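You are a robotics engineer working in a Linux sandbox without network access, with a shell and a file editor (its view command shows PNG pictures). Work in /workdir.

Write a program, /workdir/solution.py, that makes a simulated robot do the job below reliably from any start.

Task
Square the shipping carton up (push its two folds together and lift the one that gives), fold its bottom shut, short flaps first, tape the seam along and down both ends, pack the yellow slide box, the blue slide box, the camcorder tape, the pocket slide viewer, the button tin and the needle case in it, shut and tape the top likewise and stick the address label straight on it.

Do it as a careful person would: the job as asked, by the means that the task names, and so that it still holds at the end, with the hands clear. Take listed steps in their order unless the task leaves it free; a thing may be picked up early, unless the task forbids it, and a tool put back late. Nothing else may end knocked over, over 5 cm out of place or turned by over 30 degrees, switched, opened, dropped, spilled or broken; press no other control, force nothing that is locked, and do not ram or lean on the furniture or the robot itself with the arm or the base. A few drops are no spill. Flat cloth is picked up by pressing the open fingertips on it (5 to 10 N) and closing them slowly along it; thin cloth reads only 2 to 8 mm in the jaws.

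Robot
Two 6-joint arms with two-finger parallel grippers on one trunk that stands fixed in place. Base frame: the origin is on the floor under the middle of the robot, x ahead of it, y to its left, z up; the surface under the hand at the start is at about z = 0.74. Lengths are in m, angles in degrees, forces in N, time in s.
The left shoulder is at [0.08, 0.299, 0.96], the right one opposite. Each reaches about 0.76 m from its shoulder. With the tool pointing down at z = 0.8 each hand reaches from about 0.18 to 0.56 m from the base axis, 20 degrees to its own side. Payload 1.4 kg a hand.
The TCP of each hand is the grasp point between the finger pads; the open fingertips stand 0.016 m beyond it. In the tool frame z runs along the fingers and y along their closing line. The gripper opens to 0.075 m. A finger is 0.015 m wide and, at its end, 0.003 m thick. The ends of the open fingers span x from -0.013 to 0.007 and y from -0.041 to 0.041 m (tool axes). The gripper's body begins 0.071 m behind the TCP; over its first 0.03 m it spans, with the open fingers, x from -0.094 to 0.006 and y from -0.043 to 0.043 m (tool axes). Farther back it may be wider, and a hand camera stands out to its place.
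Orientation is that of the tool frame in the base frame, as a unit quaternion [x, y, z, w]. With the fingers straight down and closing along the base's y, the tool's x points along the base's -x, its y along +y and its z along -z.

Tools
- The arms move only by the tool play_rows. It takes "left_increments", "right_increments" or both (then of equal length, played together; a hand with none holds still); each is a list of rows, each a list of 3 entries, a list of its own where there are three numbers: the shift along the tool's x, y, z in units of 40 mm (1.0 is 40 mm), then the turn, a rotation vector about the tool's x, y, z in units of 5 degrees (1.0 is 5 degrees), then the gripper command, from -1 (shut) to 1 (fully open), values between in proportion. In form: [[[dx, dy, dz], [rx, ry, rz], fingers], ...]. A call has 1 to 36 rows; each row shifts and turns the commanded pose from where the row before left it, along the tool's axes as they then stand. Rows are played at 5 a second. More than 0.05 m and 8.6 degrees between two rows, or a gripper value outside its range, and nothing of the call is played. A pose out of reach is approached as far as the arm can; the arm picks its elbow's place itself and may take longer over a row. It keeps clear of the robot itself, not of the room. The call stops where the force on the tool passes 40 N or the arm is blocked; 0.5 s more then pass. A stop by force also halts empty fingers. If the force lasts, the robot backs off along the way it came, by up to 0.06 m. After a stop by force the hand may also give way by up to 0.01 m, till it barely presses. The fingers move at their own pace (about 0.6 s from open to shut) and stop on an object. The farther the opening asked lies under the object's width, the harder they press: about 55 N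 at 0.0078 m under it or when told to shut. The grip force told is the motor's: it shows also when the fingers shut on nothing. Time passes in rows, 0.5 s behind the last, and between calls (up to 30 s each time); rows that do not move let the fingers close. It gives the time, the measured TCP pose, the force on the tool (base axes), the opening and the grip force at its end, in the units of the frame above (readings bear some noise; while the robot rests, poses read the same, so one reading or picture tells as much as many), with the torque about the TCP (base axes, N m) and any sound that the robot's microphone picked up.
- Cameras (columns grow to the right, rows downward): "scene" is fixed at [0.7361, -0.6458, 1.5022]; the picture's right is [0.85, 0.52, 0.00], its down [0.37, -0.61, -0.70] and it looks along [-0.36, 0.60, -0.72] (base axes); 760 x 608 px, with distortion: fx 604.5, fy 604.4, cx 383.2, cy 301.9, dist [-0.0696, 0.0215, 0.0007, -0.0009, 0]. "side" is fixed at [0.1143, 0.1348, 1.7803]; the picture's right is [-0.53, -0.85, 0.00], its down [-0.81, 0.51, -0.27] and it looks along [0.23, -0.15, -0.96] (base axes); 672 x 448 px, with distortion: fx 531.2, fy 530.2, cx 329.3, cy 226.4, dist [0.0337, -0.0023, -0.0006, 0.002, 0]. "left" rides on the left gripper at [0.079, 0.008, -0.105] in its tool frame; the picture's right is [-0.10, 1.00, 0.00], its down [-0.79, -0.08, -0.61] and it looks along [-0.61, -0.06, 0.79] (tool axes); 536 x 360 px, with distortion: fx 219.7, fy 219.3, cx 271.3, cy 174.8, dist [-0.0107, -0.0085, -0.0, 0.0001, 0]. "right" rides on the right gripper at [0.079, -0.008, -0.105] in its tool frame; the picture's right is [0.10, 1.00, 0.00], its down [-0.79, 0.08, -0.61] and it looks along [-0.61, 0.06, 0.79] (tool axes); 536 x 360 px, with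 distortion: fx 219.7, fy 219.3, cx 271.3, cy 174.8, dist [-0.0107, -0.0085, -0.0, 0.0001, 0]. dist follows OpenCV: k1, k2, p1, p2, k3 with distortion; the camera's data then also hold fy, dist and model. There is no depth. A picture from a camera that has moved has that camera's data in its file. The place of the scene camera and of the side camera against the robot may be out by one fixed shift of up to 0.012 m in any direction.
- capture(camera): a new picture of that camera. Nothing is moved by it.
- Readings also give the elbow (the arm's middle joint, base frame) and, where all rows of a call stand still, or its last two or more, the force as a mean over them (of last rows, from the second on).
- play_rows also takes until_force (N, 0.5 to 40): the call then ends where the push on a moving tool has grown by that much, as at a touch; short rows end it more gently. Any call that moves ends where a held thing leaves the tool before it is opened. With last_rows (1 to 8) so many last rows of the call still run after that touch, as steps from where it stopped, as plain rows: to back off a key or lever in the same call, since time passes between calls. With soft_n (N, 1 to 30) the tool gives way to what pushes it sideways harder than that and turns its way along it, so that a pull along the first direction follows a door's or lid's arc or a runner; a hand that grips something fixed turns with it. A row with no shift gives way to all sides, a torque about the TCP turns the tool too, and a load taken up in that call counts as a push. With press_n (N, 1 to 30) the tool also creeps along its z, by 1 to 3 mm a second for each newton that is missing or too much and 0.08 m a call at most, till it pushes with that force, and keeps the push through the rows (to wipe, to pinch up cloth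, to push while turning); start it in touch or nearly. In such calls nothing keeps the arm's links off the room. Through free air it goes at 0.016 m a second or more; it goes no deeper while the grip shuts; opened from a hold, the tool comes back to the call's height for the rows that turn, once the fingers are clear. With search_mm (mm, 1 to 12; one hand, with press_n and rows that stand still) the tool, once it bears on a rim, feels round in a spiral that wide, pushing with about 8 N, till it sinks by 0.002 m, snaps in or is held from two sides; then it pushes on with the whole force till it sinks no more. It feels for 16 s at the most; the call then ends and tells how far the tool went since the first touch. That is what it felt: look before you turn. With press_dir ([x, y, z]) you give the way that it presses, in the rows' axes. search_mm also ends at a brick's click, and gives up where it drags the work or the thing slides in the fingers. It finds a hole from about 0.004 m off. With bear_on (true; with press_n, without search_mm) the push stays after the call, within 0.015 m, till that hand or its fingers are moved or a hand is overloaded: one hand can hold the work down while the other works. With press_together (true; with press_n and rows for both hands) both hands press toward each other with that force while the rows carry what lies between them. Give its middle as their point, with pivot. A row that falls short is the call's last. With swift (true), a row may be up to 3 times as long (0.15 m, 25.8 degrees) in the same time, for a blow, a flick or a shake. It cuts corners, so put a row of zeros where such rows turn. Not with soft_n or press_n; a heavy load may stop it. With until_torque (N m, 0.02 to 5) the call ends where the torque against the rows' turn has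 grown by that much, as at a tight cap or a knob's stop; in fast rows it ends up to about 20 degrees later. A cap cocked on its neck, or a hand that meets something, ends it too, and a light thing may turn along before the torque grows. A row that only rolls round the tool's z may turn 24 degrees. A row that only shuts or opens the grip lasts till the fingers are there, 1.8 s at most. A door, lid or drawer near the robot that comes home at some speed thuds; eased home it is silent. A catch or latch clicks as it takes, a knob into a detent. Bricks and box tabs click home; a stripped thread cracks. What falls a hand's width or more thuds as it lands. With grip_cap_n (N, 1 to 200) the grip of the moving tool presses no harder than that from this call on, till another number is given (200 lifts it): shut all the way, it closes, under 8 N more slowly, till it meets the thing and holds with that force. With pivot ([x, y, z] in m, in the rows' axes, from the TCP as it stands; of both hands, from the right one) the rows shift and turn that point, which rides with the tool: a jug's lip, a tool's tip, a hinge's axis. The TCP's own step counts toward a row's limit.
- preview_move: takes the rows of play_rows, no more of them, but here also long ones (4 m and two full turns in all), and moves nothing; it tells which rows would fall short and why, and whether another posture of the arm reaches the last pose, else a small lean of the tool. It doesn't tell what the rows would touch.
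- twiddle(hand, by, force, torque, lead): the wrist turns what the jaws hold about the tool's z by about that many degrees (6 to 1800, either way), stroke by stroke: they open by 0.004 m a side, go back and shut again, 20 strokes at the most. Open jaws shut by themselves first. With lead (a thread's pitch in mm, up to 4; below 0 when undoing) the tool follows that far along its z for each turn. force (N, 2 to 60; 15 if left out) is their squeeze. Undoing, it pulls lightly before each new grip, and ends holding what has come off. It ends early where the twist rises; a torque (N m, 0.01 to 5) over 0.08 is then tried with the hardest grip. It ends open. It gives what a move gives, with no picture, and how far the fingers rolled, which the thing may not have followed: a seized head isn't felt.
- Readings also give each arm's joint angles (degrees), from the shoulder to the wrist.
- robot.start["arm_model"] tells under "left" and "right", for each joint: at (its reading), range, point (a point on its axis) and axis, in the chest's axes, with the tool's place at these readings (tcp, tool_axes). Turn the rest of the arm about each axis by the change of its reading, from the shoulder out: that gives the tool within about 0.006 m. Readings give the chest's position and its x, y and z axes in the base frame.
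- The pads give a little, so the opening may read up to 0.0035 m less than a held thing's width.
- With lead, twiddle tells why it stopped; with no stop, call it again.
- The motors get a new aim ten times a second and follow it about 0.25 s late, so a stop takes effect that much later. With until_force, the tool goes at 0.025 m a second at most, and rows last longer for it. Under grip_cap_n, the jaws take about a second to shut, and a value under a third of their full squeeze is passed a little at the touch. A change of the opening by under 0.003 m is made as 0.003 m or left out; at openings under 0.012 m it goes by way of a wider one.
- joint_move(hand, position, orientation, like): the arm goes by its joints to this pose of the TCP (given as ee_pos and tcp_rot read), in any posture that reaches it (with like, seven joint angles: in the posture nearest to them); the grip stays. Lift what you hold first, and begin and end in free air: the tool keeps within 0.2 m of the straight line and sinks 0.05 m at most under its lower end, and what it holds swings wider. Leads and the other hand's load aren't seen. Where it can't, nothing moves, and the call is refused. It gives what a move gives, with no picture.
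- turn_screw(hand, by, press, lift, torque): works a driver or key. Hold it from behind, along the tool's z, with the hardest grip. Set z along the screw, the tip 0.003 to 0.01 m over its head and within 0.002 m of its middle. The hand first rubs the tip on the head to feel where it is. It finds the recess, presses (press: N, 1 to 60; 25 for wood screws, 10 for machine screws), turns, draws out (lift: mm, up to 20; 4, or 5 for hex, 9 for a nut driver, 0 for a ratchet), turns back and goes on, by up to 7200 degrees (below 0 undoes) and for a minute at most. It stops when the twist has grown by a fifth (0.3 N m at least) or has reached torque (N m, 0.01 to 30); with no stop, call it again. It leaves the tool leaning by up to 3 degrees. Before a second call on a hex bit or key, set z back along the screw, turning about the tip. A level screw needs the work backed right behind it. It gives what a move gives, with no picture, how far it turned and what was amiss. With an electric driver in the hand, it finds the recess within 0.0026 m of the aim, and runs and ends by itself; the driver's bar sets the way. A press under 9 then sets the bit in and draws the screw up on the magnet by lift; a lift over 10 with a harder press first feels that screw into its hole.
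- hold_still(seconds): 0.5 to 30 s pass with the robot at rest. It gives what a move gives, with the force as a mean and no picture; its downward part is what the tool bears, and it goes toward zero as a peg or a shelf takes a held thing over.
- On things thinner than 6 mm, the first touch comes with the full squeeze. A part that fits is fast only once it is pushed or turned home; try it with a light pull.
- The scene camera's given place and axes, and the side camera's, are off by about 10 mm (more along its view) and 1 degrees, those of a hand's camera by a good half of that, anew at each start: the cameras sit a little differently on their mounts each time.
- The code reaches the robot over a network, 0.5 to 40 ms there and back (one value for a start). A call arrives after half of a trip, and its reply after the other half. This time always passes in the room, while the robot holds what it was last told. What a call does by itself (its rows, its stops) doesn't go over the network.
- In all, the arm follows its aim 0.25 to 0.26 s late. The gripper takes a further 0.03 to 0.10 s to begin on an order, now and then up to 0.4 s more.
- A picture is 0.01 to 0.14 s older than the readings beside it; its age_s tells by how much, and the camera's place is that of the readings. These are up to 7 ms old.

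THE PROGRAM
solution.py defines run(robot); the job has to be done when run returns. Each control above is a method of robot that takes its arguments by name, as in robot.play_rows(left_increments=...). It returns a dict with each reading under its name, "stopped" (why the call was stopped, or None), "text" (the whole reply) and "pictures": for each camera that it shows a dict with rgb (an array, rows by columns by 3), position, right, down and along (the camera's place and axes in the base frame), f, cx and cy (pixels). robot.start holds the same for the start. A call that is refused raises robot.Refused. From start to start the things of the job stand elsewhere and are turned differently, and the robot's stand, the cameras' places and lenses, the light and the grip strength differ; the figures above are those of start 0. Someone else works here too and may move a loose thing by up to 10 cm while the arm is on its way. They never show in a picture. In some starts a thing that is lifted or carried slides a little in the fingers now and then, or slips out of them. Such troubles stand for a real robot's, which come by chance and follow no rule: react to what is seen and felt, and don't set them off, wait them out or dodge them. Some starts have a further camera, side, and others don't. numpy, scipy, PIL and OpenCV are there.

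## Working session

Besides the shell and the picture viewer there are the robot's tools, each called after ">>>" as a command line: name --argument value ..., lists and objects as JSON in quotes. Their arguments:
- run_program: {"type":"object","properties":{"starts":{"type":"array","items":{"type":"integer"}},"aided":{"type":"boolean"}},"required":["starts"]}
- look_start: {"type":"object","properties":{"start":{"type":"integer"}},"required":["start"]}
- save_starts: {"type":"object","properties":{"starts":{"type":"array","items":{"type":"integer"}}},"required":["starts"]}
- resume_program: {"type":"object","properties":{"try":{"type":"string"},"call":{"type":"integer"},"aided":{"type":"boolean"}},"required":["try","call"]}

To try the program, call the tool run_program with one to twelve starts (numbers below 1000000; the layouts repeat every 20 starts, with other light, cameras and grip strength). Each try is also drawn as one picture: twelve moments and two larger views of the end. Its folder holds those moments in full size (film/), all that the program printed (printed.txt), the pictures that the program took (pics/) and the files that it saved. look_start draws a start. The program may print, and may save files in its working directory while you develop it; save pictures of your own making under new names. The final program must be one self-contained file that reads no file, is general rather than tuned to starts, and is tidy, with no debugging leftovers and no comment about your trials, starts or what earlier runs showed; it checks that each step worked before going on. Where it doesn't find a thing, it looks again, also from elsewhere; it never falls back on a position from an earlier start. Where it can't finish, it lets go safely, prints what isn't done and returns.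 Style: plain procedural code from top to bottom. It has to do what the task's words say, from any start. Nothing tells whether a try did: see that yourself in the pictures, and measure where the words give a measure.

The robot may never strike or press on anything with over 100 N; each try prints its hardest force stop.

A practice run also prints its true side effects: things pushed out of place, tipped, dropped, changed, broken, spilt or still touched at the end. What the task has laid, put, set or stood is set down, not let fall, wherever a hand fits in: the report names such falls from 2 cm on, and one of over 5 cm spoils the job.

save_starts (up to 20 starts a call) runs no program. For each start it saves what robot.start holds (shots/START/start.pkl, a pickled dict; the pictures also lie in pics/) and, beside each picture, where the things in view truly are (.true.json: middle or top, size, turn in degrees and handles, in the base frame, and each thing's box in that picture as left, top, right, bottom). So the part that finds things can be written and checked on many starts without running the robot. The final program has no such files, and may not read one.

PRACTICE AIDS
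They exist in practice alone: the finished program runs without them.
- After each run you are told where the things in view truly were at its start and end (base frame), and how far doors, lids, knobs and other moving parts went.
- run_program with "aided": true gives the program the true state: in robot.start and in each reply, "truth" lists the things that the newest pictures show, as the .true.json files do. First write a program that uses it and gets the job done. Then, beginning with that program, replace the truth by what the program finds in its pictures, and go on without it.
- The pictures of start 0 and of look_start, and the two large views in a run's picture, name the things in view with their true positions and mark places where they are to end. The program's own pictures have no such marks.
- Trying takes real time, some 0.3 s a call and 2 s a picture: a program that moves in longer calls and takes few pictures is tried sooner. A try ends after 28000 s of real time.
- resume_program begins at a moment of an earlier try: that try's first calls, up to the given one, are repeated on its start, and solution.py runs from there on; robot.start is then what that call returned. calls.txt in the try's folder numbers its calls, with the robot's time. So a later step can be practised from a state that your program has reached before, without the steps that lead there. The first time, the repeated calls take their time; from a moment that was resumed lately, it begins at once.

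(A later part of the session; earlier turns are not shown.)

```bash
cd /workdir && wc -l src/*.py && cat src/run.py && cat tools/lg.sh
```

```text
   20 src/aid.py
  349 src/arm.py
   92 src/dbg.py
  317 src/find.py
  700 src/job.py
  108 src/kin.py
   99 src/model.py
  101 src/run.py
  189 src/see.py
 1975 total


# ---------------------------------------------------------------- the job

def get_ready():
    """Learn the arms' and cameras' errors, find the things and choose the places to work at."""
    pictures = survey()
    calibrate(pictures)
    S['flat'] = flat = find_all(pictures)
    S['turned'], S['gun home'] = 0, S['things']['tape gun']
    S['bay'] = np.interp(flat[1, 3], [-0.11, 0, 0.16, 0.3], [-0.1, -0.065, -0.065, 0.075])
    S['far'] = max(-0.1, flat[1, 3] - 0.265)
    yaw, y = np.clip(heading(S['things']['address label']), -5, 5), S['bay'] - 0.315
    STAND[0] = placed(0, 0, 0.77, yaw), STAND[0][1]
    S['gun aside'] = placed(0.256 - y * np.radians(yaw), y, LEVELS['tape gun'], angle_of(y + 0.255, 0.2) + 98)


def open_carton():
    clear_bench(max(S['flat'][1, 3] + 0.125, S['bay'] + 0.145), 0.15)
    mark('clear')  #D
    square_up(S['flat'])


def stand_on_flaps():
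    y = max(S['bay'], S['gun home'][1, 3] + 0.24)
    clear_bench(y + 0.14)
    stand_up(placed(0.35, y, ON_FLAPS, -62))
    persist(shift_gun, S['gun aside'])
    find_carton({}, *HANDS)


def fold_shut():
    level = (ON_FLAPS, ON_BOTTOM)[S['turned']]
    fold_shorts(placed((0.34, 0.37)[S['turned']], S['bay'], level, -62))
    mark('shorts')  #D
    start_long()
    drag(placed(0.44, S['far'], level, (-48, -52)[S['turned']]))
    mark('started')  #D
    fold_long()


def stand_on_bottom():
    clear_bench(S['bay'] + 0.135)
    turn_over()
    S['turned'], S['skew'] = 1, 0
    find_carton({}, *HANDS)
    stand_up(placed(0.325, S['bay'], ON_BOTTOM, -58))
    find_carton({}, 'left')


def put_label_on():
    clear_of_gun = S['gun home'][1, 3] + 0.22
    if S['carton'][1, 3] < clear_of_gun - 0.01:
        shove(clear_of_gun)
    take_label()
    stick_label()


def tidy_up():
    travel('left', PARK['left'], OPEN)
    for _ in range(3):
        persist(shift_gun, S['gun home'])
        require(find('tape gun', 'right'), 'the tape gun is nowhere to be seen')
        far, angle = distance(S['things']['tape gun'], S['gun home'])
        if far < 0.025 and angle < 12:
            return travel('right', PARK['right'])
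    raise Failed('the tape gun does not stay in its place')


def let_be():
    """Take the pushes off, put back what is carried and bring the hands clear."""
    for hand in HANDS[::-1]:
        with suppress(Failed, S['robot'].Refused):
            ease_off(hand)
    for hand in HANDS[::-1]:
        with suppress(Failed, S['robot'].Refused):
            if hand in S['carried']:
                go(hand, shifted(pose(hand), 0, 0, 0.04), speed=0.08)
                travel(hand, shifted(S['taken at'], 0, 0, 0.05))
                lower(hand, shifted(S['taken at'], 0, 0, 0.003), 0.045)
                unload(hand)
            let_go(hand, gap=width(hand) + 0.02)
            travel(hand, PARK[hand])


def run(robot):
    todo = [('find the things', get_ready), ('square the carton up', open_carton), ('stand it up', stand_on_flaps),
            ('fold the bottom shut', fold_shut), ('tape the bottom', tape_seam), ('turn the carton over', stand_on_bottom),
            ('pack the goods', pack), ('fold the top shut', fold_shut), ('tape the top', tape_seam),
            ('stick the label on', put_label_on), ('put the tape gun back', tidy_up)]
    begin(robot)
    todo = start(robot, todo)  #D
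    try:
        while todo:
            todo[0][1]()
            check(NAMES[todo[0][0]])  #D
            del todo[0]
    except (Failed, robot.Refused) as trouble:
        failed(trouble)  #D
        say(f'Stopped: {trouble}. Not done: ' + ', '.join(task for task, _ in todo) + '.')
        let_be()
# lg.sh run from to [grep -v pattern]
awk "/CHECK $2 /,/CHECK $3 /" runs/$1/log.txt | grep -v -E "^sweep|^ +~|^    [a-zA-Z_]+[\(\[ ].*[\(=]|Traceback|^$|left the tool|${4:-ZZZ}" | sed 's/  */ /g; s/\[ /[/g; s/\. / /g; s/\.\]/]/g; s/File "solution.py", //; s/ [a-z]*f=-\?1\b//g; s/ [br]w=[0-9]*//g; s/\b0\.\([0-9]\)/.\1/g' | cut -c1-200 | awk '/^ (l |roll|TXT)/{printf " |%s",$0; next}{printf "\n%s",$0}' | sed 's/TXT [0-9]* heard://g; s/ roll \[[^]]*\]/ /g'; echo
```

```bash
cd /workdir && cat src/job.py
```

```text
# ---------------------------------------------------------------- small moves

def drawn_back(T, by):
    return T @ frame([0, 0, -by])


def height(hand):
    return apply(pose(hand), S['contact'][hand])[2]


def held_up(hand):
    return height(hand) - apply(S['goal'][hand], S['contact'][hand])[2]


def lower(hand, T, by):
    """Go down to the pose from so far above it, and tell whether nothing was met on the way."""
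    for z in np.linspace(by, 0, int(by / 0.011) + 2)[1:]:
        stopped = go(hand, shifted(T, 0, 0, z), speed=0.05)
        if stopped or (pose(hand)[2, 3] > T[2, 3] + z + 0.006 and pushing(hand)[2] < -6):
            note(f'met at {z}')  #D
            return z < 0.001
    return True


def ease_off(hand):
    relax(hand)
    go(hand, pose(hand), least=4)


def persist(step, *details):
    """Do the step, and begin it again if what it carries slips out of the hand."""
    for _ in range(3):
        with suppress(Slipped):
            return step(*details)
        for hand in HANDS:
            ease_off(hand)
            go(hand, shifted(pose(hand), 0, 0, 0.04), speed=0.08, grip_cap_n=200)
    return step(*details)


def hover(hand, name, above, grip):
    """Go over the thing, and follow it if it has been moved meanwhile."""
    for _ in range(4):
        before = S['things'][name]
        travel(hand, above(before), grip)
        there = S['goal'][hand]
        require(find(name, hand), f'the {name} is nowhere to be seen')
        if distance(before, S['things'][name])[0] < 0.02 and distance(there, S['goal'][hand])[0] < 0.01:
            del S['solids'][name]
            return S['things'][name]
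    raise Failed(f'the {name} cannot be made out')


def approach(spots, grip, folds):
    """Bring the hands to their spots in the carton's frame, and follow it if it has been moved meanwhile."""
    for _ in range(4):
        before = S['carton']
        for hand, T in spots.items():
            travel(hand, before @ T, grip)
        seen = find_carton(folds, *spots)
        if distance(before, S['carton'])[0] < 0.02:
            return seen
    raise Failed('the carton cannot be made out')


def take_flap(hand, before, hold):
    S['contact'][hand] = np.zeros(3)
    travel(hand, before, opening(0.04))
    go(hand, hold, speed=0.08, exact=True)
    fingers(hand, SHUT)
    note('take')  #D
    require(0.0008 < width(hand) < 0.008, 'the hand did not get hold of a flap')


def let_go(hand, *way, gap=0.03):
    fingers(hand, opening(gap))
    relax(hand)
    go(hand, list(way) or drawn_back(S['goal'][hand], 0.06), speed=0.12)


# ---------------------------------------------------------------- squaring the carton up

def press_down(hand, T, force):
    go(hand, T, speed=0.03)
    go(hand, T, push={hand: -force * Z}, least=3)
    return height(hand)


def lift_fold(flat, sweep):
    """Pin the lower wall by the strip of its flap that shows, push the right fold toward it and lift that fold."""
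    S['contact'] = {'left': vec(0.006, 0.003, 0.016), 'right': vec(0, -0.0375, 0.016)}
    floor = dict.fromkeys(HANDS, BOARD)
    slant = turn(X, -np.interp(flat[1, 3], [-0.125, -0.095, 0.08], [57, 48, 25])) @ aim(0, -8)

    def pin(x, z):
        return flat @ tip([x, -0.012, floor['left'] + z], slant, S['contact']['left'])

    def pad(y, z, lean):
        return flat @ tip([0.111, y, floor['right'] + z], turn(X, lean) @ aim(), S['contact']['right'])

    travel('left', pin(0.143, 0.035), SHUT)
    travel('right', pad(-0.266, 0.07, 8), OPEN)
    first, flat = flat, find_flat(flat)
    if distance(first, flat)[0] > 0.015:
        return flat
    settle(HANDS, 0.002)
    go('right', pad(-0.267, 0.02, 8), speed=0.1, exact=True)
    floor['right'] = press_down('right', pad(-0.267, 0, 9), 4)
    floor['left'] = press_down('left', pin(0.143, 0), 16)
    go('left', pin(0.143, 0), least=2)
    for x in (0.141, 0.137, 0.132, 0.127, 0.122, 0.118, 0.115):
        track({'left': pin(x, sweep)})
        print('sweep', x, apply(inverse(flat) @ pose('left'), S['contact']['left']) - floor['left'] * Z)  #D
    rise = press_down('left', pin(0.113, 0.002), 16) - floor['left']
    print('rise', round(rise, 4), apply(inverse(flat) @ pose('left'), S['contact']['left']), floor)  #D
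    for y in (-0.258, -0.252, -0.247, -0.243, -0.241, -0.24, -0.24, -0.24):
        track({'right': pad(y, 0.002, 17)}, most=7)
        if pushing('right')[1] > 4:
            break
    note('pin', 'left', 'scene')  #D
    if rise < 0.0055 and pushing('right')[1] > 3:
        relax('right')
        arc = [(a, -0.107 - 0.147 * np.cos(np.radians(a)), 0.147 * np.sin(np.radians(a)) - 0.003)
               for a in (2, 6, 12, 20, 30, 40, 50, 58)]
        for a, y, z in arc:
            move({'left': S['goal']['left'], 'right': pad(y, z, min(28, 15 + a))}, speed=0.05, least=3,
                 push={'left': [-1, -5, -16], 'right': [0, 5 if a < 3 else 7, 0]})
        note('lifted', 'scene')  #D
        move({'left': S['goal']['left'], 'right': [pad(y - 0.006, z, 28) for _, y, z in arc[:2:-1]]}, speed=0.06,
             push={'left': [0, 0, -16]})
    relax('right')
    go('right', [shifted(S['goal']['right'], 0, -0.018, 0.004), pad(-0.275, 0.11, 10)], speed=0.1)
    go('left', S['goal']['left'], least=3)
    relax('left')
    go('left', [pin(0.125, 0.02), pin(0.125, 0.09)], speed=0.1)
    shift_frame(frame([0, 0, BOARD - 0.001 - min(np.mean(list(floor.values())), floor['left'] + 0.001)]))
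    return flat


def square_up(flat):
    """Open the flat carton into a tube that lies on its front wall."""
    S['skew'] = -88
    for sweep in (0.0075, 0.0075, 0.009, 0.0065, 0.008):
        flat = find_flat(lift_fold(flat, sweep))
        if S['skew'] > -80:
            mark('open')  #D
            return push_folds(flat)
    raise Failed('the flat carton would not open')


def push_folds(flat):
    """Push the two folds together and past square, so that the creases keep the tube open."""
    S['contact'] = dict.fromkeys(HANDS, TIP)
    away = vec(0.07, -np.clip(flat[1, 3], 0.08, 0.145))

    def both(a, slack=0.0):
        share = 1 if S['skew'] > -60 else np.clip((a - 35) / 55, 0, 1)
        x, y = away * share
        c, s = np.cos(np.radians(a)), np.sin(np.radians(a))
        out, up = max(0.15 * c, 0.128 * c), min(0.15 * s - 0.016, 0.128 * s)
        low, lean = np.interp(a, [25, 50, 70], [0.002, 0.006, 0.011]), 54 if S['skew'] > -60 else np.interp(a, [40, 120], [10, 54])
        return {'left': flat @ tip([x, y + 0.116 + slack / 2, BOARD + low], turn(X, -lean) @ aim(0, 8 * share)),
                'right': flat @ tip([x, y - 0.118 - out - slack, BOARD + up],
                                    turn(X, np.interp(a, [15, 60], [8, 0])) @ aim(0, 15 * share))}

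    beside = {hand: shifted(both(15)[hand], 0, 0.008 * SIDE[hand], 0.001) for hand in HANDS}
    move({hand: shifted(beside[hand], 0, 0, 0.08) for hand in HANDS}, grip=dict.fromkeys(HANDS, SHUT))
    settle(HANDS, 0.002)
    move(beside, speed=0.08)
    note('beside', 'scene')  #D
    set_carton(flat @ frame([*away, ON_SIDE], LYING))
    for angles, seconds in (((25, 35, 50, 65, 85, 105, 131), 6), ((65, 85, 105, 134), 20), ((65, 85, 105, 137), 30)):
        for a in angles:
            move(both(a), speed=0.07, push={'left': [0, -3.5, -2 * (a < 40)], 'right': [0, 3.5, -a / 50]}, least=3)
        S['reply'] = S['robot'].hold_still(seconds=seconds)
        note('over', 'scene')  #D
        S['skew'] = -5
        move({hand: [both(a, 0.004)[hand] for a in range(125, 50, -10)] for hand in HANDS}, speed=0.06)
        find_carton({}, 'right', doubt=10)
        if S['skew'] > -11:
            break
    move({'left': [shifted(S['goal']['left'], 0, 0.015, 0.03), shifted(S['goal']['left'], 0, 0.04, 0.16)],
          'right': shifted(S['goal']['right'], 0, -0.08, 0.07)}, speed=0.15)
    find_carton({}, *HANDS)
    require(abs(S['skew']) < 18, 'the carton did not stay square')


def stand_up(goal, tries=4):
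    """Take the lying carton by its upper flap and stand it on its far end."""
    require(tries, 'the lying carton cannot be made out')
    aside = crease('back', S['skew']) @ inverse(HINGES['back'])
    C = S['carton'] @ aside
    hold, edge = frame([0.01, WIDE, 0.105], aim(0, 45)), apply(C, [0, -WIDE, BOARD - goal[2, 3]])

    def tipped(a):
        return frame(edge, turn(C[:3, 0], -a)) @ frame(-edge) @ C

    first = frame((C @ hold)[:3, 3], (tipped(26) @ hold)[:3, :3])
    S['contact']['left'] = np.zeros(3)
    S['solids']['carton'] = (C @ frame([-0.02, 0, 0]), (0.13, WIDE, HIGH + FLAP))
    before = shifted(first, C[:3, :3] @ vec(-0.025, 0, 0.04))
    travel('right', PARK['right'])
    travel('left', shifted(before, 0.01, 0, 0.065), opening(0.07))
    there = S['carton']
    find_carton({}, 'left')
    if distance(there, S['carton'])[0] > 0.015:
        return stand_up(goal, tries - 1)
    go('left', [shifted(before, 0, 0, 0.045), before, first], speed=0.06)
    go('left', tipped(26) @ hold, opening(0.008), speed=0.08)
    fingers('left', SHUT)
    note('tipped', 'scene', 'left')  #D
    require(0.0008 < width('left') < 0.008, 'the hand did not get hold of the lying carton')
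    halfway = frame([*(C[:2, 3] + goal[:2, 3]) / 2, tipped(60)[2, 3] + 0.01], tipped(60)[:3, :3])
    go('left', [halfway @ hold, shifted(goal, 0, 0, 0.02) @ hold], speed=0.1, spin=30, exact=True)
    go('left', shifted(goal, 0, 0, -0.001) @ hold, speed=0.03)
    let_go('left')
    set_carton(goal @ inverse(aside))


def turn_over():
    """Pinch the carton's ends near its front wall, so that it swings onto its back as it is lifted."""
    S['contact'] = dict.fromkeys(HANDS, TIP)
    slant = {'left': aim(30, 50, -45), 'right': aim(np.interp(heading(S['carton']), [-44, -24], [125, 106]), 58, 40)}

    def pinch(T, out=0.0):
        return {h: T @ tip([-SIDE[h] * (0.116 + out), 0, 0], slant[h]) for h in HANDS}

    def carry(T, force=7, **options):
        move(pinch(T), push={h: force * SIDE[h] * T[:3, 0] for h in HANDS}, **options)

    approach(pinch(frame([0, -0.052, 0.008]), 0.03), SHUT, FOLDED)
    axle = S['carton'] @ frame([0, -0.052, -0.012])
    down = placed(0.39, S['bay'], ON_SIDE + 0.052, -85)
    move(pinch(axle, 0.01), speed=0.08)
    settle(HANDS, 0.002)
    carry(axle, least=4)
    note('pinched', 'scene')  #D
    carry(shifted(between(axle, down, 0.3), -0.015, 0, 0.088), speed=0.08)
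    note('hung', 'scene')  #D
    carry(shifted(down, -0.02, 0, 0.04), speed=0.08)
    carry(shifted(down, 0, 0, -0.002), speed=0.05)
    note('laid', 'scene')  #D
    carry(down, 0, least=3)
    move({h: [pinch(down, 0.03)[h], shifted(pinch(down, 0.05)[h], 0, 0, 0.06)] for h in HANDS}, speed=0.1)
    set_carton(down @ frame([0, 0, -0.052], turn(X, 90)) @ frame([0, 0, -0.012]))


# ---------------------------------------------------------------- folding the flaps

def fold_short(hand, R, along, most):
    """Fold the short flap on the hand's side well in, while the other hand holds the front flap."""
    mate = HANDS[hand == 'left']
    S['contact'][hand] = TIP

    def on(a, out=0.004):
        point = [np.interp(a, [40, 110], [along, along / 2]), -out, 0.057]
        return tip(apply(flap(hand, a), point), S['carton'][:3, :3] @ R)

    travel(hand, shifted(on(0, 0.045), 0, 0, 0.01), SHUT)
    go(hand, on(0, 0.025), speed=0.08, exact=True)
    a, force = -20, 2.5
    for _ in range(12):
        push = force * flap(hand, a + 15)[:3, 1]
        move({hand: on(min(a + 22, most)), mate: S['goal'][mate]}, push={hand: push, mate: push * [-1, -1, 0] - 2 * Z},
             speed=0.07, least=2)
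        _, inward, up = apply(inverse(flap(hand)) @ pose(hand), TIP)
        a, before = angle_of(inward, up) + 4, a
        note(f'{hand} a{a:.0f} r{np.hypot(inward, up) * 1000:.0f} F{force}', *['scene'] * (a < before + 12 or a > most - 10 or before < 15 < a).item())  #D
        if a > most - 10 or np.hypot(inward, up) > 0.085:
            break
        force = min(force + 2, 11) if a < before + 12 else max(force - 1.5, 5.5)
    S['reply'] = S['robot'].hold_still(seconds=7)
    back = [on(0.8 * a, 0.006), on(0.5 * a, 0.008), shifted(on(0.37 * a, 0.01), 0, 0, 0.045)]
    move({hand: back, mate: S['goal'][mate]}, speed=0.1)
    return a > most - 10


def end_of(name, a):
    """The left hand's hold on the end of a long flap."""
    way = 1 if name == 'front' else -1
    return flap(name, a) @ frame([-0.092 * way, 0, 0.052], aim(90 - 90 * way, 67 if name == 'front' else 55))


def fold_shorts(near):
    hold = frame([-0.05, 0, 0.057], aim(0, 45))
    approach({'left': drawn_back(HINGES['front'] @ hold, 0.06)}, opening(0.04), {})
    take_flap('left', drawn_back(flap('front') @ hold, 0.06), flap('front') @ hold)
    set_carton(near)
    go('left', flap('front') @ hold, speed=0.06)
    find_carton({}, 'right')
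    require(any(fold_short('right', aim(90, 6), along, 108) for along in (-0.056, -0.06, -0.05)), 'the right flap jams')
    find_carton({'right': 60}, 'right')
    hold = flap('front', -5) @ frame([0.085, 0, 0.048], aim(180, 10))
    beside = shifted(hold, S['carton'][:3, :3] @ vec(0.06, 0, 0.015))
    take_flap('right', beside, hold)
    let_go('left')
    require(any(fold_short('left', aim(-10, 40, -15), along, 102) for along in (0.03, 0.04)), 'the left flap jams')
    find_carton(CREASED, 'left')
    take_flap('left', drawn_back(end_of('front', 0), 0.06), end_of('front', 0))
    let_go('right', beside)


def start_long():
    """The right hand lies along both short flaps, or the first long one would jam on their edges."""
    def iron(x, z, lean=40):
        return S['carton'] @ tip([x, 0.017, z], aim(180, lean, 180), [-0.007, 0, 0.016])

    for x, force in ((-0.047, 5), (-0.043, 7), (-0.051, 9)):
        find_carton(CREASED, 'right')
        S['contact']['right'] = vec(-0.04, 0, -0.017)
        travel('right', iron(-0.058, 0.135, 30), SHUT)
        go('right', iron(x - 0.011, 0.095, 26), speed=0.08, exact=True)
        go('right', iron(x, 0.056, 26), push={'right': -3 * Z}, speed=0.05)
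        note('toe', 'left')  #D
        go('right', [iron(x, 0.047, 36), iron(-0.056, 0.042)], push={'right': -force * Z}, speed=0.03)
        note('iron', 'scene', 'left')  #D
        if held_up('right') < 0.016:
            bend('front', (14, 28, 46), 5)
            if held_up('left') < 0.012 and width('left') < 0.006:
                break
            bend('front', (20, 0), 0)
        go('right', iron(-0.058, 0.135, 30), speed=0.08)
    else:
        raise Failed('the front flap jams on the short ones')
    relax('right')
    go('right', [iron(-0.058, 0.075), S['carton'] @ tip([-0.04, 0.02, 0.15], aim(155, 45, 160))], speed=0.1)


def drag(far):
    """Take the carton by its front flap to where the tape gun has room to go round it."""
    travel('right', S['carton'] @ tip([0.1, -0.07, 0.16], aim(100, 35)))
    ahead = far
    for _ in range(3):
        set_carton(ahead)
        go('left', end_of('front', 46), speed=0.06)
        set_carton(far)
        travel('right', on_front(46, 0.06))
< truncated lines 340-376 >
...'back', (58, 72), 8)
    S['reply'] = S['robot'].hold_still(seconds=6)
    bend('back', (55, 40), 0)
    let_go('left', gap=0.025)
    go('right', [on_front(65), on_front(55, 0.02)], speed=0.08)
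    set_carton(S['carton'], 0.11)
    S['folds'] = {'left': 88, 'right': 88, 'front': 50, 'back': 40}
    travel('right', PARK['right'])


def on_seam(z):
    """The open left hand with a finger over each long flap, in the carton's frame."""
    return tip([-0.018, 0, z], aim(0, np.interp(z, [0.05, 0.13], [33, 40])))


def hold_shut():
    S['contact']['left'] = TIP
    approach({'left': on_seam(0.13)}, OPEN, S['folds'])
    go('left', S['carton'] @ on_seam(0.1), speed=0.08, exact=True)
    go('left', S['carton'] @ on_seam(0.082), speed=0.04)
    go('left', S['carton'] @ on_seam(0.049), push={'left': -22 * Z}, speed=0.02)
    note('seam', 'scene')  #D
    require(height('left') < S['carton'][2, 3] + 0.06, 'the long flaps do not go down')


# ---------------------------------------------------------------- taping

def take_gun(hold):
    G = hover('right', 'tape gun', lambda G: shifted(G @ hold, 0, 0, 0.09), opening(0.056))
    go('right', shifted(G @ hold, 0, 0, 0.012), speed=0.08, exact=True)
    go('right', G @ hold, speed=0.03)
    fingers('right', SHUT)
    require(0.016 < width('right') < 0.026, 'the hand did not get hold of the tape gun')
    hold_gun(hold)
    S['taken at'] = G @ hold
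    go('right', shifted(G @ hold, 0, 0, 0.04), speed=0.08)
    return G


def hold_gun(hold):
    S['gun hold'] = hold
    S['load']['right'] = 5 * Z, apply(inverse(hold), [0.02, 0, 0])
    S['contact']['right'] = apply(inverse(hold), ROLLER)
    S['carried']['right'] = np.c_[apply(inverse(hold), GUN_BALLS[:, :3]), GUN_BALLS[:, 3]]


def lay_gun(G):
    hold = G @ S['gun hold']
    go('right', shifted(hold, 0, 0, 0.035), speed=0.1, exact=True)
    lower('right', shifted(hold, 0, 0, 0.003), 0.032)
    unload('right')
    go('right', S['goal']['right'], least=2)
    let_go('right', shifted(hold, 0, 0, 0.08), gap=0.05)
    set_thing('tape gun', G)


def shift_gun(goal):
    """Move the gun over the table, turning it where it lay at first, clear of the label."""
    G = take_gun(TURNING_GRIP)
    aside = S['gun aside']
    go('right', placed(aside[0, 3], S['gun home'][1, 3], G[2, 3] + 0.04, heading(aside)) @ TURNING_GRIP, speed=0.12)
    lay_gun(goal)


def lay_tape():
    """One strip: up the right end, along the seam and down the left end, where the blade cuts it."""
    def gun(x, z, dip):
        R = turn(Y, dip) @ turn(X, 90)
        return S['carton'] @ frame(vec(x, 0, z) - R @ ROLLER, R) @ S['gun hold']

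    def roller():
        return apply(inverse(S['carton']) @ pose('right'), S['contact']['right'])

    def roll(steps, force):
        for x, z, dip in steps:
            track({'right': gun(x, z, dip)}, push={'right': S['carton'][:3, :3] @ force}, speed=0.06, most=6)
            rolled((x, z, dip))  #D
            require(np.linalg.norm(roller() - [x, 0, z]) < 0.035, 'the carton gave way under the tape gun')

    hold_shut()
    set_carton(S['carton'], HIGH)
    G = take_gun(TAPING_GRIP)
    go('right', shifted(G @ TAPING_GRIP, 0, 0, 0.15), speed=0.12)
    swing({'right': gun(0.18, 0.04, 105)}, speed=0.15, spin=30)
    hold_gun(find_gun_in_hand())
    find_carton(FOLDED, *HANDS)
    go('right', gun(0.138, 0, 106), speed=0.08, exact=True)
    mark('gun')  #D
    roll([(0.124, -0.002, 108)], -6.5 * X)
    set_carton(S['carton'] @ frame(np.clip(roller()[0] - 0.125, -0.008, 0.008) * X), HIGH)
    roll([(0.124, z, 108) for z in (0.008, 0.02, 0.032, 0.04)], -7 * X)
    roll([(0.122, 0.05, 108)], -2 * X)
    roll([(0.118, 0.064, 105), (0.108, 0.066, 105)], 0 * X)
    for _ in range(4):
        roll([(0.101, 0.065, 103)], 0 * X)
        if abs(roller()[0] - 0.101) < 0.003:
            break
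    roll([(x, 0.062, 100) for x in np.linspace(0.1, 0.04, 6)], -8 * Z)
    note('cells', 'scene')  #D

    # The tape now keeps the flaps shut, and the left hand holds the carton from beside the seam.
    S['folds'] = FOLDED
    edge = S['carton'] @ tip([-0.04, 0.054, 0.05], aim(-35, 55, -50))
    go('left', S['carton'] @ on_seam(0.05), least=3)
    go('left', [S['carton'] @ shifted(on_seam(0.075), -0.02, 0, 0), shifted(edge, 0, 0, 0.025)], SHUT, speed=0.1, exact=True)
    go('left', edge, push={'left': -4 * Z}, speed=0.05)
    go('left', edge, push={'left': -20 * Z}, least=4)
    note('edge', 'scene')  #D
    roll([(x, 0.062, np.interp(x, [-0.06, 0.035], [35, 100])) for x in np.linspace(0.02, -0.103, 9)], -8 * Z)
    roll([(-0.108, 0.062, 35)], -2 * Z)
    roll([(-0.12, 0.063, 35), (-0.13, 0.054, 35), (-0.13, 0.042, 35)], 0 * X)
    roll([(-0.124, 0.038, 34)], 2.5 * X)
    roll([(-0.124, z, 33) for z in (0.036, 0.038, 0.03, 0.02, 0.01, 0.002)], 7 * X)
    note('wall2', 'scene')  #D
    roll([(-0.124, 0.002, dip) for dip in (42, 50, 58)], 7 * X)
    relax('right')
    go('right', gun(-0.15, 0.004, 40), speed=0.06)
    go('left', edge, least=4)
    go('left', shifted(edge, 0, 0, 0.04), speed=0.1)
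    mark('taped')  #D
    travel('left', PARK['left'], OPEN)
    go('right', [gun(-0.15, 0.1, 40), gun(0.02, 0.1, 90), gun(0.16, 0.09, 100)], speed=0.15)
    swing({'right': shifted(S['gun aside'] @ S['gun hold'], 0, 0, 0.15)}, speed=0.15, spin=30)
    hold_gun(find_gun_in_hand())
    lay_gun(S['gun aside'])


def view_of_end():
    """The pose in reach from which the right hand's camera best sees the carton's right end and its top."""
    poses = np.array([tip([LONG, 0, HIGH], aim(yaw, lean), [0.01, aside, 0.09])
                      for yaw in range(60, 141, 10) for lean in range(15, 56, 8) for aside in (0.03, 0.06, 0.09)])
    facing = ((poses @ S['mount']['right'])[:, (0, 2), 3] - (LONG, HIGH)).min(1)
    poses = S['carton'] @ poses
    return poses[np.argmax(merit('right', poses[:, None], S['solids'].values(), 0.1) + 10 * facing)]


def tape_seam():
    """Tape the seam, look at it from both ends, and go over it again if the tape has not taken everywhere."""
    for _ in range(3):
        persist(lay_tape)
        travel('left', S['carton'] @ tip([-0.15, 0.02, 0.13], aim(0, 42)), OPEN)
        travel('right', view_of_end(), OPEN)
        pictures = views(*HANDS)
        find_carton(FOLDED, pictures=pictures)
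        if not untaped(pictures):
            return
    say('Not done: some of the seam still looks bare after three strips of tape.')


def shove(y):
    """Push the shut carton along its seam with two fingertips, till its middle is so far to the left."""
    def against(x):
        return tip([x, 0, 0], turn(X, 32) @ aim(180, 14, 180))

    S['contact']['right'] = TIP
    travel('left', PARK['left'])
    approach({'right': shifted(against(0.15), 0, 0, 0.08)}, OPEN, FOLDED)
    C = S['carton']
    by = (C[1, 3] - y) / C[1, 0]
    go('right', C @ against(0.14), speed=0.1, exact=True)
    track({'right': [C @ against(x) for x in np.linspace(0.12, 0.112 - by, 6)]}, speed=0.05, most=8)
    relax('right')
    go('right', [C @ against(0.14 - by), shifted(C @ against(0.15 - by), 0, 0, 0.08)], speed=0.1)
    set_carton(C @ frame([-by, 0, 0]), HIGH)
    find_carton(FOLDED, 'right')


# ---------------------------------------------------------------- packing

def corners(name):
    return BULK[name][1] * [(x, y, z) for x in (-1, 1) for y in (-1, 1) for z in (-1, 1)]


def best_hold(name, G):
    """The left hand's hold on a thing that leaves most reach and room, and suits its place in the carton."""
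    size, _, lean, _ = GOODS[name]
    step = {'button tin': 15, 'pocket slide viewer': 90}.get(name, 180)
    point = [0.022 if step == 180 else 0.006, 0, 0.004 - size[2] / 2]
    ways = [(yaw, more, side) for yaw in range(0, 360, step) for more in (-20, -10, 0, 10, 20) for side in (-14, -7, 0, 7, 14)]
    holds = np.array([placed(0, 0, 0.0006 * abs(side), yaw) @ tip(point, turn(X, side) @ aim(0, lean + more))
                      for yaw, more, side in ways])
    paths = np.stack([shifted(G, 0, 0, z) @ holds for z in (0, 0.025, 0.06)], 1)
    others = [solid for other, solid in S['solids'].items() if other != name]
    return holds[np.argmax(merit('left', paths, others, size[1] + 0.018) - np.square(ways) @ [0, 0.003, 0.004])]


def pick(name):
    size = GOODS[name][0]
    S['contact']['left'] = TIP
    for _ in range(4):
        G = hover('left', name, lambda G: shifted(G @ best_hold(name, G), 0, 0, 0.06), opening(size[1] + 0.024))
        hold = best_hold(name, G)
        go('left', shifted(G @ hold, 0, 0, size[2] + 0.006), speed=0.08, exact=True)
        if lower('left', G @ hold, size[2] + 0.006):
            fingers('left', SHUT, grip_cap_n=25)
            note('pick', 'left')  #D
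            if size[1] - 0.009 < width('left') < size[1] + 0.009:
                hold, S['taken at'] = inverse(G) @ pose('left'), pose('left')
                S['carried']['left'] = np.c_[apply(inverse(hold), 0.7 * corners(name)), np.full(8, 0.014)]
                go('left', shifted(S['goal']['left'], 0, 0, 0.05), speed=0.1)
                return hold
        let_go('left', shifted(S['goal']['left'], 0, 0, 0.05), gap=0.075)
    raise Failed(f'the hand did not get hold of the {name}')


def release(*way):
    unload('left')
    fingers('left', opening(width('left') + 0.009), grip_cap_n=200)
    relax('left')
    go('left', way, speed=0.1)


def set_aside(name, border):
    hold, G = pick(name), S['things'][name]
    spots = frame(apply(S['flat'], grid(-0.05, 0.17, border + 0.052, 0.335, LEVELS[name] + 0.002, 0.01).reshape(-1, 3)), G[:3, :3])
    others = list(S['solids'].values())
    free = room(balls('left', joints_for('left', spots @ hold), width('left') + 0.02), others)
    worth = merit('left', np.stack([spots, frame(0.045 * Z) @ spots], 1) @ hold, others) + 60 * np.minimum(free, 0.04)
    T = spots[np.argmax(worth)] @ hold
    go('left', shifted(T, 0, 0, 0.045), speed=0.12, exact=True)
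    lower('left', T, 0.045)
    release(shifted(T, 0, 0, 0.045))
    set_thing(name, T @ inverse(hold))


def clear_bench(beyond, fold=0.0):
    """Set goods farther to the left that lie where the carton is going to be, or where the hand goes to its left fold."""
    border = beyond - S['flat'][1, 3]
    for _ in range(8):
        pictures, near = look_round('left'), []
        for name in GOODS:
            locate(name, pictures)
            x, y, _ = apply(inverse(S['flat']) @ S['things'][name], corners(name)).T
            if y.min() < border or (y.min() < fold and x.min() < 0.03 and x.max() > -0.03):
                near.append(name)
        if not near:
            return
        persist(set_aside, near[0], max(border, 0.15))
    raise Failed('the goods keep lying in the way of the carton')


def stow(name):
    """Lower the thing between the upright flaps onto its place, the hand leaning clear of the long walls."""
    hold, (_, row, lean, below) = pick(name), GOODS[name]

    def inside(z, lean, share):
        x = np.interp(lean, [5, 20, 36], [0.012, 0.035, 0.06])
        return frame([x, 0.032 * row * share, z], turn(X, 14 * row * share) @ aim(0, lean))

    floor = 0.011 - HIGH + (GOODS[below][0][2] if below else 0)
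    depth = floor - apply(inside(0, lean, 1) @ inverse(hold), corners(name))[:, 2].min()
    way = [inside(0.165, max(lean, 22), 0.3), inside(0.1, max(lean, 16), 0.7), inside(max(0.035, depth + 0.02), lean, 1)]
    travel('left', S['carton'] @ way[0])
    find_carton({}, 'left')
    way = [S['carton'] @ T for T in way]
    T = S['carton'] @ inside(depth, lean, 1)
    with suppress(Slipped):
        go('left', way, speed=0.1, exact=True)
        lower('left', T, way[-1][2, 3] - T[2, 3])
    note('stow', 'left', 'scene')  #D
    release(*way[::-1])


def pack():
    for name in GOODS:
        persist(stow, name)
        mark(name.split()[0])  #D
    find_carton({}, 'left')


# ---------------------------------------------------------------- labelling

def label_pinch(x, z, tilt):
    """The right hand with its jaws above and below the label's near end, in the label's axes."""
    slant = np.interp(S['middle'], [0.1, 0.19], [-42, -35])
    return tip([x, -0.006, z], turn(Y, tilt) @ turn(Z, slant) @ aim(0, 90, 90))


def take_label():
    S['contact']['right'] = TIP
    tilt = np.interp(np.linalg.norm((S['things']['address label'][:3, 3] - SHOULDERS['right'])[:2]), [0.34, 0.39], [54, 45])
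    for deeper in (0, 0.004, 0.008):
        L = hover('right', 'address label', lambda L: L @ label_pinch(-0.08, 0.025, tilt + 3), opening(0.044))
        go('right', L @ label_pinch(-0.085, 0.001, tilt), speed=0.06, exact=True)
        go('right', L @ label_pinch(-0.062, 0.001, tilt), speed=0.05)
        track({'right': [L @ label_pinch(x + deeper, 0.001, tilt) for x in (-0.05, -0.043, -0.041)]}, speed=0.04, most=5)
        note('label', 'right', 'scene')  #D
        go('right', L @ label_pinch(deeper - 0.038, 0.014, tilt), opening(0.01), speed=0.04)
        fingers('right', SHUT)
        go('right', [L @ label_pinch(-0.025, 0.06, 48), L @ label_pinch(0.01, 0.13, 48)], speed=0.05)
        note('peeled', 'right', 'scene')  #D
        set_thing('address label', L)
        if width('right') > 0.0002 or not find('address label', 'right'):
            return
    raise Failed('the hand did not get hold of the label')


def stick_label():
    """Lay the hanging label on from its far end, and hold it down while the fingers come off its glue."""
    ahead = placed(0.002, -0.005, HIGH + 0.003, 180)
    travel('right', S['carton'] @ ahead @ label_pinch(-0.02, 0.12, 40))
    find_carton(FOLDED, 'right')
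    top = S['carton'] @ ahead
    go('right', top @ label_pinch(-0.018, 0.095, 35), speed=0.06, exact=True)
    note('over', 'right', 'scene')  #D
    go('right', [top @ label_pinch(x, z, 35) for x, z in ((-0.018, 0.068), (-0.03, 0.045), (-0.038, 0.02), (-0.039, 0.012))],
       speed=0.04)
    note('laid', 'right', 'scene')  #D
    S['contact']['left'] = TIP
    thumb = S['carton'] @ tip([-0.015, 0, HIGH + 0.002], aim(0, 35))
    travel('left', shifted(thumb, 0, 0, 0.04), SHUT)
    press_down('left', thumb, 12)
    go('right', top @ label_pinch(-0.04, 0.02, 35), opening(0.012), speed=0.03)
    go('right', [top @ label_pinch(-0.085, 0.02, 35), top @ label_pinch(-0.09, 0.06, 50)], speed=0.04)
    note('out', 'right', 'scene')  #D
    go('right', top @ label_pinch(-0.04, 0.05, 60), SHUT, speed=0.08)
    press_down('right', top @ label_pinch(-0.04, 0, 60), 8)
    note('pressed', 'scene')  #D
    move({hand: S['goal'][hand] for hand in HANDS}, least=3)
    move({hand: shifted(S['goal'][hand], 0, 0, 0.06) for hand in HANDS}, speed=0.1)
    travel('right', PARK['right'], OPEN)
    pictures = views('left')
    by, support = fit(rigid([LOOKS['address label'][1][0]], top), (0.012, 0.008, 0.001, 5), pictures)
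    saw('address label', pictures, nudged(top, by), support); print('    LABEL', by)  #D
    require(support > 0.4 and abs(by[3]) < 10, 'the label does not lie straight on the carton')
```

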